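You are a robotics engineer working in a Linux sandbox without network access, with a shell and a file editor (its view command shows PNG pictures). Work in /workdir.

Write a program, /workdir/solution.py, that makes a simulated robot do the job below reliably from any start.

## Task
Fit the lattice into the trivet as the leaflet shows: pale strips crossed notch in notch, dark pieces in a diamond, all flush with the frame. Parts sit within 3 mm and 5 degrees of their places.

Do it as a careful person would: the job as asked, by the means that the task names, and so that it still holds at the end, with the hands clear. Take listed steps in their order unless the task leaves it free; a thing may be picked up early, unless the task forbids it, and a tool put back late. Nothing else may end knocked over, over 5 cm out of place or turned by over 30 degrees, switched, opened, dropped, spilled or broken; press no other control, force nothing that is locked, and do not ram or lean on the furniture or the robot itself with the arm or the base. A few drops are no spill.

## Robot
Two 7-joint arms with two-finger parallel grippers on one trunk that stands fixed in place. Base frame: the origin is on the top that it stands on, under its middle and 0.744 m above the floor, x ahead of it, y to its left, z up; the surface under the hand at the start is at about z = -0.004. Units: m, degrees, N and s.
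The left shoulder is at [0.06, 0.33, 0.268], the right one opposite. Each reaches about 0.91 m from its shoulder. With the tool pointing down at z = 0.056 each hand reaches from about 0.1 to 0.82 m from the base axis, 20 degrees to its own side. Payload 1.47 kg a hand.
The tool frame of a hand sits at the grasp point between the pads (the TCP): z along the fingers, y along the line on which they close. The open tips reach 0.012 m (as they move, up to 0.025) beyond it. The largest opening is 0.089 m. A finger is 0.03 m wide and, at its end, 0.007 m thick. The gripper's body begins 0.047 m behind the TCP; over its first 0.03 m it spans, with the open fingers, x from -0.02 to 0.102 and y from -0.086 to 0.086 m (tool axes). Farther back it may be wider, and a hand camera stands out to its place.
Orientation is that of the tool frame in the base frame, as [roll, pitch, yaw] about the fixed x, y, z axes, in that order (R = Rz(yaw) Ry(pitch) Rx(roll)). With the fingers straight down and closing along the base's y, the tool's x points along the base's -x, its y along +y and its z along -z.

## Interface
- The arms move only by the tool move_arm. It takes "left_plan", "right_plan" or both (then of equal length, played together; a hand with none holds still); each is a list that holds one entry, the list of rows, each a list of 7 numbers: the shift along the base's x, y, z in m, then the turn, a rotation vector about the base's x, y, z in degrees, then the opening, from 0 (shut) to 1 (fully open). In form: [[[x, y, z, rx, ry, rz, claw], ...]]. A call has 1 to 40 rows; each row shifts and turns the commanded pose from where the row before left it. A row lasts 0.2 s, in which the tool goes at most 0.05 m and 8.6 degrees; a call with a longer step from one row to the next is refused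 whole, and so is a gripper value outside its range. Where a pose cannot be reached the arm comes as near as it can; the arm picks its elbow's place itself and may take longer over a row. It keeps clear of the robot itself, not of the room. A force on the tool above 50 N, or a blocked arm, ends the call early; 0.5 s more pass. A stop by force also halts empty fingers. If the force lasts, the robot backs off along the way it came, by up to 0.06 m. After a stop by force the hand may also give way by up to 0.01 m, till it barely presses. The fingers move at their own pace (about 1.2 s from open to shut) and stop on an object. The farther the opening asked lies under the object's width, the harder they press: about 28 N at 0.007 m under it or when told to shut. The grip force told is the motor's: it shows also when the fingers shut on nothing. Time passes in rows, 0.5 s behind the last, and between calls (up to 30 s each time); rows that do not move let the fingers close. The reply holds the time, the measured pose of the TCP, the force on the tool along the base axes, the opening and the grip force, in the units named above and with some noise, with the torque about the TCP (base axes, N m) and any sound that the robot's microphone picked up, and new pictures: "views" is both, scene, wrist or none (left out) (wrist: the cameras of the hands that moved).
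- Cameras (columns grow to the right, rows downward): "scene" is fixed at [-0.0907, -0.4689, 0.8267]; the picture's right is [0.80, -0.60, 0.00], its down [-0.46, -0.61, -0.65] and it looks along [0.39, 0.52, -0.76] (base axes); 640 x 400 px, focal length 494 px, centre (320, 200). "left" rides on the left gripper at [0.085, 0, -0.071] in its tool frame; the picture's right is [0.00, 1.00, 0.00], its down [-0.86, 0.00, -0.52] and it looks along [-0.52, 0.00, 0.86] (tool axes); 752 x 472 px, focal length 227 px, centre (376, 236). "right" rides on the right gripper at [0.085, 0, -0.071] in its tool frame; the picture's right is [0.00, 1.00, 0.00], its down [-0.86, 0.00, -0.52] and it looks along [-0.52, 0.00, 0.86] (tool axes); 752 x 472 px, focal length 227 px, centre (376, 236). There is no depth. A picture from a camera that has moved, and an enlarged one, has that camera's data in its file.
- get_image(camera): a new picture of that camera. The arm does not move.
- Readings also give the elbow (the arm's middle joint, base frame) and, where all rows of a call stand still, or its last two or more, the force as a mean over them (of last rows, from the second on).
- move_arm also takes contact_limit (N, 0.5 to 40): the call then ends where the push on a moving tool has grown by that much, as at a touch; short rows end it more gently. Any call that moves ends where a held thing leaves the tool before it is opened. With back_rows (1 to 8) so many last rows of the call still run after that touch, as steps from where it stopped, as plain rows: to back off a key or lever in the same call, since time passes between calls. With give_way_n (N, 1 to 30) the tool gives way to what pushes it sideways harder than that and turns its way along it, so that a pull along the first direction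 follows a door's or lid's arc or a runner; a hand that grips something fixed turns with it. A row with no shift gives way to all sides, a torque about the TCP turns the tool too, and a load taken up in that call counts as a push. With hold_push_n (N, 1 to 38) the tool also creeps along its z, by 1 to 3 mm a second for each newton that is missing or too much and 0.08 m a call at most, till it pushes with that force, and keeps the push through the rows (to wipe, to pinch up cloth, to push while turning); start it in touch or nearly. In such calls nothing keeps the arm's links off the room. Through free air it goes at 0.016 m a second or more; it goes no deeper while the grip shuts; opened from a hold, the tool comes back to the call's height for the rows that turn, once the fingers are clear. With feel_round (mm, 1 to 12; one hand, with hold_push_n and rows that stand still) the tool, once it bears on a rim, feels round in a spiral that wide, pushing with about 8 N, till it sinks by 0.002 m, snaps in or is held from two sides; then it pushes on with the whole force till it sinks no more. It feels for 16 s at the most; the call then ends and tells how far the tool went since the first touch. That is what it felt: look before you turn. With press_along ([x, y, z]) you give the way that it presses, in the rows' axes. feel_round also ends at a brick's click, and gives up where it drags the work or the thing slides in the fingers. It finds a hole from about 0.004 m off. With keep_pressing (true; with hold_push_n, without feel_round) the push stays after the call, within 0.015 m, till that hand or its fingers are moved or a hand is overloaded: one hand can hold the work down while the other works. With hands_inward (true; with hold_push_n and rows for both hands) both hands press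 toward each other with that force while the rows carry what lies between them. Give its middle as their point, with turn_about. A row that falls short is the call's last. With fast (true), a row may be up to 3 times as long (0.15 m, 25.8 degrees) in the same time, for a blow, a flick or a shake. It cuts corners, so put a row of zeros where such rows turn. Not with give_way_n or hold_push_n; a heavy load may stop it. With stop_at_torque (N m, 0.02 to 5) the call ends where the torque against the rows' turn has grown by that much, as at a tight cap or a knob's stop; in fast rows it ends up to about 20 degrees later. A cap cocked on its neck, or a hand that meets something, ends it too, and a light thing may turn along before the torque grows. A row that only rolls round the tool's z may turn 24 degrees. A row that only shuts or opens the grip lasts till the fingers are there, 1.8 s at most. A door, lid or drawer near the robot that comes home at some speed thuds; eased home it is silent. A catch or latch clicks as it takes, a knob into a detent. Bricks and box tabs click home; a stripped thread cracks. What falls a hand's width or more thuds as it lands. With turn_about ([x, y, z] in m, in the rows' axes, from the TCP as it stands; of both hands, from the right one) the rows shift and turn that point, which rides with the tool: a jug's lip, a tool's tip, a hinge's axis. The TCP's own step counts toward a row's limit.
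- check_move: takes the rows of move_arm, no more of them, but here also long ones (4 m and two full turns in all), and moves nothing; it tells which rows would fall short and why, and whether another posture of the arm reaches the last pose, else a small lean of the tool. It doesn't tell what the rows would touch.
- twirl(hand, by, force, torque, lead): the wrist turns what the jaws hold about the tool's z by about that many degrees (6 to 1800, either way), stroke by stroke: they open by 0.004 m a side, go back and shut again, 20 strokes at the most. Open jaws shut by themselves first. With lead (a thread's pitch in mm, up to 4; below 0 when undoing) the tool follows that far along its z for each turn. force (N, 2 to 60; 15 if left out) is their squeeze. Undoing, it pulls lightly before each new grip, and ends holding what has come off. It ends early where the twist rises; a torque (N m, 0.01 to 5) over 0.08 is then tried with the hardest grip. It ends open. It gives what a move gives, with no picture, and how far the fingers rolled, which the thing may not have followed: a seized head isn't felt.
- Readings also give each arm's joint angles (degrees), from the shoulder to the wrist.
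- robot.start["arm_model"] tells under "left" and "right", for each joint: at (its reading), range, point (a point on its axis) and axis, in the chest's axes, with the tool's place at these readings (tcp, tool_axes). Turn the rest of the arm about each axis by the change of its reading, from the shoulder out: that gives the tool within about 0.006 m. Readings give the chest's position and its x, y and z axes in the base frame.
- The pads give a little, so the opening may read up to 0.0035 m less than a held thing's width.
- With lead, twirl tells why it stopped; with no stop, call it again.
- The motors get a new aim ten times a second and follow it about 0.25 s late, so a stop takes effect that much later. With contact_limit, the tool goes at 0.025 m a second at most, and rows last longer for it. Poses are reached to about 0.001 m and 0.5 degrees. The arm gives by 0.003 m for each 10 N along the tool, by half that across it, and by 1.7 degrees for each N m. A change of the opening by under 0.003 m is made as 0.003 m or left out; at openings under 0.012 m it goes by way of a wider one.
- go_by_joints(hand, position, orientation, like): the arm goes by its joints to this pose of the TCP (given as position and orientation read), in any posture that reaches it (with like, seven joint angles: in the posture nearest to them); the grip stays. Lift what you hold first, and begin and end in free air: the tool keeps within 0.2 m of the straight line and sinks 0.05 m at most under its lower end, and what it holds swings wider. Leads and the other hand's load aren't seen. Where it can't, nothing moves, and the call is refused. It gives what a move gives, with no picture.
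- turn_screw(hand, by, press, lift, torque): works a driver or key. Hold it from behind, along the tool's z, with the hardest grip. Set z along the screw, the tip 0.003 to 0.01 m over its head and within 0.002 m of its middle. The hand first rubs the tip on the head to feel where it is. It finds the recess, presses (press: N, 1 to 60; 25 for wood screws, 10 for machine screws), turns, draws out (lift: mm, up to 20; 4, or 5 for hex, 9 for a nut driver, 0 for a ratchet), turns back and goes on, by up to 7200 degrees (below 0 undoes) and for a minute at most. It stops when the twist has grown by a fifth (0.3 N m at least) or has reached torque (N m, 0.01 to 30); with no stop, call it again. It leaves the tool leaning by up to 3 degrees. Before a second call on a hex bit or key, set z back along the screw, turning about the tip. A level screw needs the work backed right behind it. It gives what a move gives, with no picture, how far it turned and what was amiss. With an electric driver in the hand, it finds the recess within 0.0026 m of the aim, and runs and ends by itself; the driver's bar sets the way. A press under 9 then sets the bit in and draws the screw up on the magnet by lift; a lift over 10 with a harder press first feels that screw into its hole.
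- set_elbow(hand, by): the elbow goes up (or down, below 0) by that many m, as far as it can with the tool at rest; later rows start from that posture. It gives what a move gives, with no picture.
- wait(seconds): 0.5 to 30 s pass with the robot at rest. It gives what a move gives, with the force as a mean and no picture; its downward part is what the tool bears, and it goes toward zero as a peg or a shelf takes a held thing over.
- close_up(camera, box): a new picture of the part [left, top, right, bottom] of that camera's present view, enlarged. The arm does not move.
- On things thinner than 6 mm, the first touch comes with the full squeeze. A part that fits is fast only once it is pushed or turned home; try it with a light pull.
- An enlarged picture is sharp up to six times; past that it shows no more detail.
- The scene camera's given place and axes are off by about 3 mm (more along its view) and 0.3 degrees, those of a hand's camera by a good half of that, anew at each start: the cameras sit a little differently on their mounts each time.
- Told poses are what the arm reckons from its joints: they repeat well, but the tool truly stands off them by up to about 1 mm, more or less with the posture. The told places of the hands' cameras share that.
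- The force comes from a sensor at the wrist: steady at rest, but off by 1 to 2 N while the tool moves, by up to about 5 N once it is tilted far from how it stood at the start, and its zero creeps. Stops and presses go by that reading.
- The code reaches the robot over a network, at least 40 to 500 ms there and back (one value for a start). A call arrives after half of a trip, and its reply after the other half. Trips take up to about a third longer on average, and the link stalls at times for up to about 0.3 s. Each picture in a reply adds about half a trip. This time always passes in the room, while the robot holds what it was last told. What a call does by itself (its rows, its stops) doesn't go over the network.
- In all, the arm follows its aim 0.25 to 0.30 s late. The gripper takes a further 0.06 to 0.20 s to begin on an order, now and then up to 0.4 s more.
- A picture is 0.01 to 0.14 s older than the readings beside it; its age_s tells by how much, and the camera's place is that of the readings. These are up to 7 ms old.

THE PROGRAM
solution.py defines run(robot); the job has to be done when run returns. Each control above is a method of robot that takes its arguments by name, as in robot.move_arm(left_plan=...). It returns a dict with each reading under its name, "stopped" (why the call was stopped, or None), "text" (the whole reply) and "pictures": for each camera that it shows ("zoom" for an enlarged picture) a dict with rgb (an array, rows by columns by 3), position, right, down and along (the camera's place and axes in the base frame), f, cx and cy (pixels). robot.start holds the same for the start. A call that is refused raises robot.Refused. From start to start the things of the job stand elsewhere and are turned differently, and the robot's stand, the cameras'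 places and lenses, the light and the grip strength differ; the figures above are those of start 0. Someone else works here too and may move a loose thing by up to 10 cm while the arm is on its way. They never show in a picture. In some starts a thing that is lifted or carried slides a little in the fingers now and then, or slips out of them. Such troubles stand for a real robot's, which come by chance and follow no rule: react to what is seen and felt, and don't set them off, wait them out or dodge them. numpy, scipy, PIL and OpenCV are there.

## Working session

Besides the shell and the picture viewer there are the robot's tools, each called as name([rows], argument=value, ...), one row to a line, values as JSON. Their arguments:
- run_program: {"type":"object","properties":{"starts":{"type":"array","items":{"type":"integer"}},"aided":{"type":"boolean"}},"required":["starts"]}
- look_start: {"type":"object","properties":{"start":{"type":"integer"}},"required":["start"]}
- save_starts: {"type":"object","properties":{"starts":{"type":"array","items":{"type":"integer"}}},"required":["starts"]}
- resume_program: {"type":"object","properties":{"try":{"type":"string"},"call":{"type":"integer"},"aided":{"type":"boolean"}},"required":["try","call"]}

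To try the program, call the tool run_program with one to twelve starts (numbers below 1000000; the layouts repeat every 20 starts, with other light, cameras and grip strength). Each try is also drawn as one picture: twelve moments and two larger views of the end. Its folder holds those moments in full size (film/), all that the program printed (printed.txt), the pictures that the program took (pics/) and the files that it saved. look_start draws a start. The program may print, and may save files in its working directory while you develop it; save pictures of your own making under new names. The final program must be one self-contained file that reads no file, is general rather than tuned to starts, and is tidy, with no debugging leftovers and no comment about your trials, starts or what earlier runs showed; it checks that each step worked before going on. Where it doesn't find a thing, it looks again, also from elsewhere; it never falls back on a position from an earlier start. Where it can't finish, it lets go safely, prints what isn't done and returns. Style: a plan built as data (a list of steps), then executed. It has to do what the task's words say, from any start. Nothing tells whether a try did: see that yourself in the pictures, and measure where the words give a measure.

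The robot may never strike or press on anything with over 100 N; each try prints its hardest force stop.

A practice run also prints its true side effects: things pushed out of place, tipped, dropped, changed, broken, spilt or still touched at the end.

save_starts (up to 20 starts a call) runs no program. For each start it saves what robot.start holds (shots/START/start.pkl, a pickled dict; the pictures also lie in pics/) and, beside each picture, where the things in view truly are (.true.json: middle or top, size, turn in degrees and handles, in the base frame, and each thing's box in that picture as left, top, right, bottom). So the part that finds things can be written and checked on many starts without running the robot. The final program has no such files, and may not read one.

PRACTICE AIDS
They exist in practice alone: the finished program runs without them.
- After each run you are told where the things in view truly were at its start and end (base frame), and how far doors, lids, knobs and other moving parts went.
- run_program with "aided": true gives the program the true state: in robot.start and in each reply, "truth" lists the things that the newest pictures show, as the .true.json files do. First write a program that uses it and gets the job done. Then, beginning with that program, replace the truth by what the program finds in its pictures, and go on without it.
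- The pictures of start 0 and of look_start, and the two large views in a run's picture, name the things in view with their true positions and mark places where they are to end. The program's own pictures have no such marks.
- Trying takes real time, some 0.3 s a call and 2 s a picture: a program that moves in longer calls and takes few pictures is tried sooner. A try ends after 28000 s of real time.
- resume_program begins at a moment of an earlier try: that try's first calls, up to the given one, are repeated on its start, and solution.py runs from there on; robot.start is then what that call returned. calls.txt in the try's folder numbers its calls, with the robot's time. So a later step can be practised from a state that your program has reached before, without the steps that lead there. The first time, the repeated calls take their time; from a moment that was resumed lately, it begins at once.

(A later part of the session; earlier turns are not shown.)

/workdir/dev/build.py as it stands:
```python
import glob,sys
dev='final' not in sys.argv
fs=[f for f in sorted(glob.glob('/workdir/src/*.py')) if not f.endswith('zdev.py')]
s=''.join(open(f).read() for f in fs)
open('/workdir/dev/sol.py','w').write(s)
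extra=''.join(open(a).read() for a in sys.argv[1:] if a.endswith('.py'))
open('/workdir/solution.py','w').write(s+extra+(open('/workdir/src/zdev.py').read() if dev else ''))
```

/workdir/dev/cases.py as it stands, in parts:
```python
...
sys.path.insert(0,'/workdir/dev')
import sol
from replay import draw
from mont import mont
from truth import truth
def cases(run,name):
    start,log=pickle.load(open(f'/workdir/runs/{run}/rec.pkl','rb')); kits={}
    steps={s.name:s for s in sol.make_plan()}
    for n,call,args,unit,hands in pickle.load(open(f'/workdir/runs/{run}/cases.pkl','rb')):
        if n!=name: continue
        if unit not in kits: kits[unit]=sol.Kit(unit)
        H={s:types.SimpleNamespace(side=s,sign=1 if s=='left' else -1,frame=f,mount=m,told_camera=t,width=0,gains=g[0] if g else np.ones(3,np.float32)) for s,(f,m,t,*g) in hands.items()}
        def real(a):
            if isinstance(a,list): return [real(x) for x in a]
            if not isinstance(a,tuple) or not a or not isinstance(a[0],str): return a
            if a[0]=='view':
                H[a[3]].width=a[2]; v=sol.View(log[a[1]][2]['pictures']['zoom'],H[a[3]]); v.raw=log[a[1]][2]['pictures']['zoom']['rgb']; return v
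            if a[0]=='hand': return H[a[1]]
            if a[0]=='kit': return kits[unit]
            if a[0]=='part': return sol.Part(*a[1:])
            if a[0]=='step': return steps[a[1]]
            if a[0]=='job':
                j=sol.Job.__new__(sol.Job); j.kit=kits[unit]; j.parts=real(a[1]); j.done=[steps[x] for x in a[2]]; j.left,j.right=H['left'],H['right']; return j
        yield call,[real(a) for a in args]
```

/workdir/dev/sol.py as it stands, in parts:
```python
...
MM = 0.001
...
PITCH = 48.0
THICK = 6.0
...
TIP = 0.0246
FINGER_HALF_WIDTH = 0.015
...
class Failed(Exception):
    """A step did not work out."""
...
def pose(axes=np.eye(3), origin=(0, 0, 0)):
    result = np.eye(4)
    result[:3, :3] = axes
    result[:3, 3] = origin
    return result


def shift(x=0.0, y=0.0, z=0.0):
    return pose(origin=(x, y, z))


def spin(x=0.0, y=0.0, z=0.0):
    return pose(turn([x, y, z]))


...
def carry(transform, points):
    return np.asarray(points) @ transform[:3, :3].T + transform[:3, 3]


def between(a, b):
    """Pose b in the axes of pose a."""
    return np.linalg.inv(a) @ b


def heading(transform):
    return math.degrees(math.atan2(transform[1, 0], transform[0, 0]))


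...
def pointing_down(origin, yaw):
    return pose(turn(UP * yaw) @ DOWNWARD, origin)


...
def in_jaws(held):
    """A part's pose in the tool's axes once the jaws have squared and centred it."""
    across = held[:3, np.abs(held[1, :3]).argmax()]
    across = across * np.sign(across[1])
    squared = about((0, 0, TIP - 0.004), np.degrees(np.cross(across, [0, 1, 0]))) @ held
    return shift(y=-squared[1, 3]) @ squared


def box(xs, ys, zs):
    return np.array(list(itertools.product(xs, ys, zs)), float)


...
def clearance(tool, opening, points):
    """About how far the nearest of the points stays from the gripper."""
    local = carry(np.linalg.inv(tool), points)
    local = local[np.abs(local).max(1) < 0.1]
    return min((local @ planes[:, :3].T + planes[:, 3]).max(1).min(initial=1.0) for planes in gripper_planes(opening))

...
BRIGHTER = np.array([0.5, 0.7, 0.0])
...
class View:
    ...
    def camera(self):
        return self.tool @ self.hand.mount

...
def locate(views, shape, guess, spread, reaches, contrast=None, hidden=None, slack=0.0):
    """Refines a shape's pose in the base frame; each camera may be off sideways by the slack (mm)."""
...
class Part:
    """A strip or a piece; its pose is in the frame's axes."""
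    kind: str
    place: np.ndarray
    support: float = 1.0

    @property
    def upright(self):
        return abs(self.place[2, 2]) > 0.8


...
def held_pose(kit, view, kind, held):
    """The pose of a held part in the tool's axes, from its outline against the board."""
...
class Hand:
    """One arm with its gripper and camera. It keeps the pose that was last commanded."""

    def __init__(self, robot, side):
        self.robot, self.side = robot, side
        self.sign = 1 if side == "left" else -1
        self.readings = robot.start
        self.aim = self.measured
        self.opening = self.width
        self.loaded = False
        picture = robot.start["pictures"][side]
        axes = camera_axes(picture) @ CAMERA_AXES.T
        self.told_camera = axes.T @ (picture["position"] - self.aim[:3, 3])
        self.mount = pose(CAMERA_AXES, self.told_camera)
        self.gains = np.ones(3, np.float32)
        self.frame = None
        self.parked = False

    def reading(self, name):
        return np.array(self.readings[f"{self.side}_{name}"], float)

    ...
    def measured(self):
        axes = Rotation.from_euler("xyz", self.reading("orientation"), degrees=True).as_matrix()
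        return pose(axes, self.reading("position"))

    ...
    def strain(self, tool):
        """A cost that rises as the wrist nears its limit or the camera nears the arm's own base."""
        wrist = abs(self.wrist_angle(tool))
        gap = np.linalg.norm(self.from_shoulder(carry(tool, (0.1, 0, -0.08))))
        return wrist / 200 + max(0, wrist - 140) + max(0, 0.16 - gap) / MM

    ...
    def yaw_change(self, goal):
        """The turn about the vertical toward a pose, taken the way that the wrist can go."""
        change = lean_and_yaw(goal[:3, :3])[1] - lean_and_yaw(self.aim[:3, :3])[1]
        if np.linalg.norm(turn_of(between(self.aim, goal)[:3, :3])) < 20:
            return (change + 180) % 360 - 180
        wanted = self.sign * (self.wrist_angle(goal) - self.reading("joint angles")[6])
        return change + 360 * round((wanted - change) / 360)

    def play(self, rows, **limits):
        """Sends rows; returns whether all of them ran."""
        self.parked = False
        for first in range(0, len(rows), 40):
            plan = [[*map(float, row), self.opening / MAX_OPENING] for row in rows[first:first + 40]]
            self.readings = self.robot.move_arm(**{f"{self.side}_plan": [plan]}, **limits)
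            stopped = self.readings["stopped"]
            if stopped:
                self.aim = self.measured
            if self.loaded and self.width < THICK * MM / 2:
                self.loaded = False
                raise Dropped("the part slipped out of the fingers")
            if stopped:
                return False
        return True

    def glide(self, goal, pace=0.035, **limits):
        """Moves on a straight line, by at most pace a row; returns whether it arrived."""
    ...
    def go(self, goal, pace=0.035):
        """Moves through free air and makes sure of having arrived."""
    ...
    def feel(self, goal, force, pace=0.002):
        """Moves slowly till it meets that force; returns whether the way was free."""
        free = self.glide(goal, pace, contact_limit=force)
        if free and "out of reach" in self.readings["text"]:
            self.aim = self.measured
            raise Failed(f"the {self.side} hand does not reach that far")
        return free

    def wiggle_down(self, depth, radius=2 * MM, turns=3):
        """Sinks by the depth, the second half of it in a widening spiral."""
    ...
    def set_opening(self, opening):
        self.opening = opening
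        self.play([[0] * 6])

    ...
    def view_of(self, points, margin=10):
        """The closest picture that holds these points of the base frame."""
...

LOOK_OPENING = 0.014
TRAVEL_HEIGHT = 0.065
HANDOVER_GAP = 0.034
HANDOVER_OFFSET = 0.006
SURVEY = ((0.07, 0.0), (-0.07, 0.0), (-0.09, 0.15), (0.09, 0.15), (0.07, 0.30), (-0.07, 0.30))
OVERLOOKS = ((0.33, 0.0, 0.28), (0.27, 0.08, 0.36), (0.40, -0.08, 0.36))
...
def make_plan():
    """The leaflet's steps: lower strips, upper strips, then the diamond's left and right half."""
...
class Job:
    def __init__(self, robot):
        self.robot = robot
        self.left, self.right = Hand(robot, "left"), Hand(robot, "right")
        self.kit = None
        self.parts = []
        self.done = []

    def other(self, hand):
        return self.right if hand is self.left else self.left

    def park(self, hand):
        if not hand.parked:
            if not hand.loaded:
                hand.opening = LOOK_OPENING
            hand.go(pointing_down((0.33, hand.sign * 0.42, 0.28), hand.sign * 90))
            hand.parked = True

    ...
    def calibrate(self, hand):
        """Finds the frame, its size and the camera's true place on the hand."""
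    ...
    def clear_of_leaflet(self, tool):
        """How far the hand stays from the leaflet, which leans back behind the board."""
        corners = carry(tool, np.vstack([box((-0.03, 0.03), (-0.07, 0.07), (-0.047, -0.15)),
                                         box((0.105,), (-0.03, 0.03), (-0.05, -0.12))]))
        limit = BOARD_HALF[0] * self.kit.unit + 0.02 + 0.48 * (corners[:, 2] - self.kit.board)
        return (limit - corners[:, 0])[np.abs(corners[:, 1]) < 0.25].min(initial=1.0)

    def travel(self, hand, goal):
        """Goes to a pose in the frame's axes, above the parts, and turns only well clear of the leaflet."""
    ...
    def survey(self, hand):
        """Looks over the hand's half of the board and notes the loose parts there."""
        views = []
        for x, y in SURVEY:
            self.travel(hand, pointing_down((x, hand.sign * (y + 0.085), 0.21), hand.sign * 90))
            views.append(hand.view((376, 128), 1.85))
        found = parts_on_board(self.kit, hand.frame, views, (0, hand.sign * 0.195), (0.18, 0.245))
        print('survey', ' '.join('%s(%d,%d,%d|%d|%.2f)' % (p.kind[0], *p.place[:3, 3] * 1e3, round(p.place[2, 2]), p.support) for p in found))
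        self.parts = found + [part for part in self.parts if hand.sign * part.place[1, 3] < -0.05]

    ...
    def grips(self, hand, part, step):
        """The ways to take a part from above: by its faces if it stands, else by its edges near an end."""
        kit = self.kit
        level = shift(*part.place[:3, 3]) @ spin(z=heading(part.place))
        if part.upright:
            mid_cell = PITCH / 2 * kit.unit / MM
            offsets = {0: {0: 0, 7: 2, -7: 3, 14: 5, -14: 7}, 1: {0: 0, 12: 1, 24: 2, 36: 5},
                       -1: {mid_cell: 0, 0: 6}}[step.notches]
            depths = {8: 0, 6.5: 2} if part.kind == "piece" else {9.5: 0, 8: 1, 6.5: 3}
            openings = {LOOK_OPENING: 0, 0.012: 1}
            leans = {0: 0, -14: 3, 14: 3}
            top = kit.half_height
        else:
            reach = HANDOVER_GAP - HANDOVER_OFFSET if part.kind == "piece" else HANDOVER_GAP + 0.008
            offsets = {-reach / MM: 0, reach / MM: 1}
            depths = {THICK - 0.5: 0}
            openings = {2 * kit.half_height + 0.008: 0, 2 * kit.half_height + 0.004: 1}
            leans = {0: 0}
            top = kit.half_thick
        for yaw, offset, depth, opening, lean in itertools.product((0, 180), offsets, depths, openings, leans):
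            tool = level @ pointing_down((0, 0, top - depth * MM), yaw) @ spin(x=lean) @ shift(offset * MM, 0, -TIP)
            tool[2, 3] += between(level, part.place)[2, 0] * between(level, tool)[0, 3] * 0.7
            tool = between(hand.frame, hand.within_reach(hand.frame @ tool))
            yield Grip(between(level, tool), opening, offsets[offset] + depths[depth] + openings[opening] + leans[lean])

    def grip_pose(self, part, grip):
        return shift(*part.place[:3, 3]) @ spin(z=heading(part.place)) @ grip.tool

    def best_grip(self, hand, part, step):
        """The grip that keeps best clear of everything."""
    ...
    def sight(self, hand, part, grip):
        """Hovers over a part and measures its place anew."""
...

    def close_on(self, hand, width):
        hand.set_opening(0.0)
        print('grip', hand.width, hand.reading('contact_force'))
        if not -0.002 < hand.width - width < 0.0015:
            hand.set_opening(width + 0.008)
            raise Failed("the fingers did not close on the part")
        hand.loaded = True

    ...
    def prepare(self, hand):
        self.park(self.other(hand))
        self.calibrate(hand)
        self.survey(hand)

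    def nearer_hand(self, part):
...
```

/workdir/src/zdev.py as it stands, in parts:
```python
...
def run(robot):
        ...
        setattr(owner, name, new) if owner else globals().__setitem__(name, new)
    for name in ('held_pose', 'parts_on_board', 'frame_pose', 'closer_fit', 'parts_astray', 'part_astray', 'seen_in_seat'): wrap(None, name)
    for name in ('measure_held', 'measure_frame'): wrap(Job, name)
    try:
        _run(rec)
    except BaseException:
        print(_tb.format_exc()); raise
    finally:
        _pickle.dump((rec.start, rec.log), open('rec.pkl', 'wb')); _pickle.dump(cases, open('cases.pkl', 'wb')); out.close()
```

```bash
cd /workdir
cat > dev/rec.py <<'E'
import pickle,cv2
def load(run,pics=True):
    start,log=pickle.load(open(f'/workdir/runs/{run}/rec.pkl','rb'))
    if pics:
        for n,k,r in log:
            if isinstance(r,dict):
                for p in (r.get('pictures') or {}).values():
                    if p['rgb'].ndim<3: p['rgb']=cv2.imdecode(p['rgb'],1)
    return start,log
E
python3 - <<'E'
p='dev/cases.py'; s=open(p).read()
s=s.replace("start,log=pickle.load(open(f'/workdir/runs/{run}/rec.pkl','rb'))","start,log=load(run)").replace("import sol\n","import sol\nfrom rec import load\n")
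open(p,'w').write(s)
p='src/zdev.py'; s=open(p).read()
s=s.replace("""        _pickle.dump((rec.start, rec.log)""","""        for _, _, reply in rec.log:
            for picture in (reply.get('pictures') or {}).values() if isinstance(reply, dict) else ():
                picture['rgb'] = cv2.imencode('.png', picture['rgb'])[1]
        _pickle.dump((rec.start, rec.log)""")
open(p,'w').write(s)

p='src/d_hand.py'; s=open(p).read()
s=s.replace("""        self.loaded = False
        picture =""","""        self.load = None
        picture =""")
s=s.replace("""            if self.loaded and self.width < THICK * MM / 2:
                self.loaded = False
""","""            if self.load and self.width < THICK * MM / 2:
                self.load = None
""")
s=s.replace('''It keeps the pose that was last commanded."""''','''

    aim is the pose that was last commanded, load the part in the fingers (its pose in the
    tool's axes), and frame the trivet's pose as this arm reckons it.
    """''').replace("gripper and camera. \n","gripper and camera.\n")
open(p,'w').write(s)

p='src/c_world.py'; s=open(p).read()
s=s.replace('''its pose is in the frame's axes."""''','''its pose is in the frame's axes, or in the tool's while it is held."""''')
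open(p,'w').write(s)

p='src/e_job.py'; s=open(p).read()
a=s.index("    def close_on(self, hand, width):")
s=s[:a]+'''    def close_on(self, hand, kind, place, width):
        """Shuts the fingers on a part at a place in the frame's axes."""
        hand.set_opening(0.0)
        print('grip', hand.width, hand.reading('contact_force'))
        if not -0.002 < hand.width - width < 0.0015:
            hand.set_opening(max(width, hand.width) + 0.008)
            raise Failed("the fingers did not close on the part")
        hand.load = Part(kind, in_jaws(between(hand.measured, hand.frame @ place)))

    def pick(self, hand, part, grip):
        self.sight(hand, part, grip)
        tool = hand.frame @ self.grip_pose(part, grip)
        hand.go(tool @ shift(z=-0.02))
        if not hand.feel(tool if part.upright else tool @ shift(z=2 * MM), 3, pace=0.003):
            short = hand.measured[2, 3] - tool[2, 3]
            print('pick touched', round(short * 1e3, 1))
            if short > 1.5 * MM:
                raise Failed("the fingers met something on the way down")
            hand.glide(shift(z=1.1 * MM) @ hand.aim)
        self.close_on(hand, part.kind, part.place, 2 * (self.kit.half_thick if part.upright else self.kit.half_height))
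        self.parts.remove(part)
        hand.go(shift(z=0.03) @ hand.aim, pace=0.01)
        self.inspect(hand)

    def inspect(self, hand):
        """Measures how the part sits in the fingers."""
        part = hand.load
        view = hand.view_of(carry(hand.measured @ part.place, self.kit.solid[part.kind].points), margin=20)
        part.place = held_pose(self.kit, view, part.kind, part.place)

    def offered_edge(self, giver, held):
        """Which edge of a part that is held flat will face the other hand: +1 for the notched one."""
        return giver.sign * np.sign(held[1, 2])

    def hand_over(self, giver):
        """Passes a part that is held by its edges to the other hand, which takes it by its faces."""
        taker, kit, kind, held = self.other(giver), self.kit, giver.load.kind, giver.load.place
        spot = shift(0, giver.sign * 0.22, 0.05)
        self.travel(giver, spot @ pointing_down((0, 0, TIP), 180))
        giver.go(giver.frame @ spot @ spin(x=-45 * giver.sign) @ pointing_down((0, 0, 0), 180) @ shift(*-held[:3, 3]))
        place = between(giver.frame, giver.measured) @ held
        edge = spin(x=90 - 90 * self.offered_edge(giver, held))
        aside = np.sign(np.linalg.inv(held)[0, 3]) * -HANDOVER_OFFSET * (kind == "piece")
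        grips = [edge @ pointing_down((aside, 0, kit.half_height - 0.009 + TIP), yaw) for yaw in (0, 180)]
        tool = taker.frame @ max((place @ grip for grip in grips), key=lambda tool: tool[0, 0])
        taker.opening = 0.02
        self.travel(taker, spot @ pointing_down((0, taker.sign * 0.17, 0.11), 180))
        taker.go(tool @ shift(z=-0.06))
        taker.go(tool @ shift(z=-0.02))
        if not taker.feel(tool, 4, pace=0.004):
            raise Failed("the hands met")
        self.close_on(taker, kind, place, 2 * kit.half_thick)
        giver.let_go(2 * kit.half_height + 0.012)
        giver.go(giver.aim @ shift(z=-0.06), pace=0.02)
        self.park(giver)
        taker.go(taker.frame @ spot @ pointing_down((0.03, 0, 0.01), 180))
        self.inspect(taker)

    def measure_frame(self, hand, view):
        frame, fit = locate([view], self.kit.rim, hand.frame, [2, 2, 0.5, 0.05, 0.05, 1], (4, 3, 2, 1, 0.7), BRIGHTER)
        print('frame', fit.step.round(2), round(fit.support, 2))
        if fit.support < 0.45:
            raise Failed("the frame is not where it was")
        return frame

    def best_way_round(self, hand, place):
        """The place for the held part, turned end for end or upside down as suits the hand."""
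        def cost(candidate):
            tool = candidate @ np.linalg.inv(hand.load.place)
            return hand.strain(hand.frame @ tool) + max(0, 10 - self.clear_of_leaflet(tool) / MM) + 1000 * tool[2, 2]

        return min((place @ spin(z=yaw) @ spin(x=roll) for yaw in (0, 180) for roll in (0, 90, 180, 270)), key=cost)

    def level_on_rim(self, hand, seat):
        """Rests a strip on the rim beside its slots, which levels it in the fingers and tells its height."""
        on_rim = hand.frame @ shift(z=2 * self.kit.half_height) @ seat @ shift(y=0.010)
        tool = on_rim @ np.linalg.inv(hand.load.place)
        hand.go(shift(z=0.010) @ tool)
        if hand.feel(shift(z=-0.010) @ tool, 10):
            raise Failed("the strip did not meet the rim")
        early = hand.measured[2, 3] - tool[2, 3]
        print('level', round(early * 1e3, 1))
        hand.load.place = between(shift(z=early) @ tool, on_rim)
        hand.go(shift(z=0.008) @ hand.aim)

    def room_to_lower(self, tool):
        """How deep the part can go before the fingers meet the frame or the lattice."""
        if clearance(tool, NARROW_OPENING, self.obstacles()) > 2 * MM:
            return 2 * self.kit.half_height
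        tips = carry(tool, box((-FINGER_HALF_WIDTH, FINGER_HALF_WIDTH), (0,), (TIP,)))
        return 2 * self.kit.half_height + tips[:, 2].min() - 1.5 * MM

    def lower(self, hand, tool, depth):
        """Lowers the held part by that depth toward where the tool would have it seated; returns whether it went."""
        entry = shift(z=2 * self.kit.half_height) @ tool
        goal = shift(z=-depth) @ entry
        hand.go(shift(z=0.005) @ entry)
        if hand.load.kind == "strip":
            hand.go(entry)
        elif hand.feel(goal, 5):
            return True
        hand.wiggle_down(3 * MM)
        free = hand.feel(goal, 10)
        print('lowered', free, hand.reading('contact_force'), round((hand.measured[2, 3] - goal[2, 3]) * 1e3, 1))
        return hand.measured[2, 3] - goal[2, 3] < 2 * MM

    def insert(self, hand, step):
        """Lines the held part up with its seat, lowers it in, lets go and sees to it that it is flush."""
        seat = self.best_way_round(hand, self.seat(step))
        hover = shift(z=2 * self.kit.half_height + 0.012) @ seat @ np.linalg.inv(hand.load.place)
        self.travel(hand, hover)
        for x, y in ENTRY_SHIFTS:
            if step.kind == "strip":
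                self.level_on_rim(hand, seat)
                hand.go(hand.frame @ hover)
            frame = self.measure_frame(hand, hand.view((376, 200), 1.3))
            tool = seat @ np.linalg.inv(hand.load.place)
            if self.lower(hand, frame @ tool @ shift(x * MM, y * MM), self.room_to_lower(tool)):
                break
            print('NOTE blocked')
            hand.go(frame @ hover, pace=0.01)
        else:
            raise Failed("the part does not go into its seat")
        proud = between(frame, hand.measured)[2, 3] - tool[2, 3]
        hand.let_go(NARROW_OPENING)
        hand.go(pose(hand.aim[:3, :3], [*hand.aim[:2, 3], frame[2, 3] + TIP + 0.02]), pace=0.01)
        print('proud', round(proud * 1e3, 1))
        if proud > FLUSH / 2:
            self.press(hand, step, frame, seat)

    def press(self, hand, step, frame, seat):
        """Presses a part home with the shut fingers and feels whether it is flush."""
        axis = heading(seat)
        yaw = min((axis, axis + 180), key=lambda yaw: abs(hand.yaw_change(frame @ pointing_down(seat[:3, 3], yaw))))
        hand.opening = 0.0
        for force in (8, 16, 28):
            heights = []
            for along in (0, -1.5, 1.5) if step.kind == "strip" else (0,):
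                x, y, _ = carry(seat, (along * PITCH * self.kit.unit, 0, 0))
                spot = frame @ pointing_down((x, y, TIP), yaw)
                hand.go(shift(z=0.02) @ spot)
                hand.feel(shift(z=-0.008 - force / 2000) @ spot, force)
                heights.append(hand.measured[2, 3] - spot[2, 3])
                hand.go(shift(z=0.02) @ spot)
            print('pressed', (np.array(heights) * 1e3).round(1))
            if min(heights) < -2 * FLUSH:
                break
            if max(heights[-2:]) < FLUSH:
                return
        raise Failed("the part is not flush in its seat")

    def put_down(self, hand):
        """Sets the held part down on a free spot of the board."""
        kit, kind, obstacles = self.kit, hand.load.kind, self.obstacles()

        def room(spot):
            spine = kit.spine(Part(kind, spot))[::5]
            return min(np.linalg.norm(obstacles[:, None, :2] - spine[:, :2], axis=2).min(), 0.04)

        spots = [shift(0.132 * kit.unit / MM, side * y, kit.board) @ spin(z=90)
                 for side in (hand.sign, -hand.sign) for y in (0.24, 0.30, 0.18)]
        place = self.best_way_round(hand, max(spots, key=room))
        tool = place @ np.linalg.inv(hand.load.place)
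        self.travel(hand, shift(z=0.04) @ tool)
        hand.feel(hand.frame @ shift(z=-0.005) @ tool, 8)
        hand.glide(shift(z=1.1 * MM) @ hand.aim)
        hand.let_go(hand.width + 0.008)
        hand.go(shift(z=0.04) @ hand.aim, pace=0.01)

    def withdraw(self):
        """Draws both hands back along their fingers and puts down what they hold."""
        for hand in (self.left, self.right):
            if not hand.parked:
                hand.glide(hand.aim @ shift(z=-0.04), pace=0.01)
        for hand in (self.left, self.right):
            if hand.load:
                self.park(self.other(hand))
                self.put_down(hand)

    def nearer_hand(self, part):
        return self.left if part.place[1, 3] > 0 else self.right

    def look_again(self, count):
        """Looks for the loose parts till that many are known."""
        for hand in (self.busy, self.other(self.busy)):
            self.survey(hand)
            if len(self.parts) >= count:
                return
        print('NOTE missing part')

    def attempt(self, step):
        choices = [part for part in self.parts if part.kind == step.kind
                   and (not part.upright or step.notches in (0, np.sign(part.place[2, 2])))]
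        if not choices:
            raise Failed("no part for it is in sight")
        part, grip = min(((part, self.best_grip(self.nearer_hand(part), part, step)) for part in choices),
                         key=lambda pair: pair[1].cost + 5 * np.linalg.norm(pair[0].place[:2, 3]))
        hand = self.busy = self.nearer_hand(part)
        self.park(self.other(hand))
        self.pick(hand, part, grip)
        if not part.upright:
            self.hand_over(hand)
            hand = self.other(hand)
        self.insert(hand, step)
        self.done.append(step)

    def fit(self, step):
        for _ in range(5):
            try:
                return self.attempt(step)
            except Failed as trouble:
                print('TROUBLE', trouble)
                self.withdraw()
                self.look_again(14 - len(self.done))
        raise Failed("gave up")


def run(robot):
    job = Job(robot)
    for hand in (job.right, job.left):
        job.park(job.other(hand))
        job.calibrate(hand)
        job.survey(hand)
    for step in make_plan():
        print('=====', step.name)
        try:
            job.fit(step)
        except Failed as trouble:
            print("not done:", step.name, trouble)
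            break
    job.park(job.right)
    job.park(job.left)
'''
s=s.replace("if not hand.loaded:","if not hand.load:")
s=s.replace("LOOK_OPENING = 0.014\n","LOOK_OPENING = 0.014\nNARROW_OPENING = 0.012\nFLUSH = 0.0012\nENTRY_SHIFTS = ((-0.2, 0), (-0.6, 0.7), (-0.6, -0.7), (0.6, 0))\n")
s=s.replace("{LOOK_OPENING: 0, 0.012: 1}","{LOOK_OPENING: 0, NARROW_OPENING: 1}")
s=s.replace("""        self.kit = None
""","""        self.busy = self.left
        self.kit = None
""")
s=s.replace("""        views = []
        for x, y in SURVEY:""","""        self.park(self.other(hand))
        hand.opening = LOOK_OPENING
        views = []
        for x, y in SURVEY:""")
open(p,'w').write(s)
E
python3 dev/build.py; grep -n loaded src/*.py; python3 -m pyflakes dev/sol.py 2>&1 | head
```

```text
python3.13: No module named pyflakes
```

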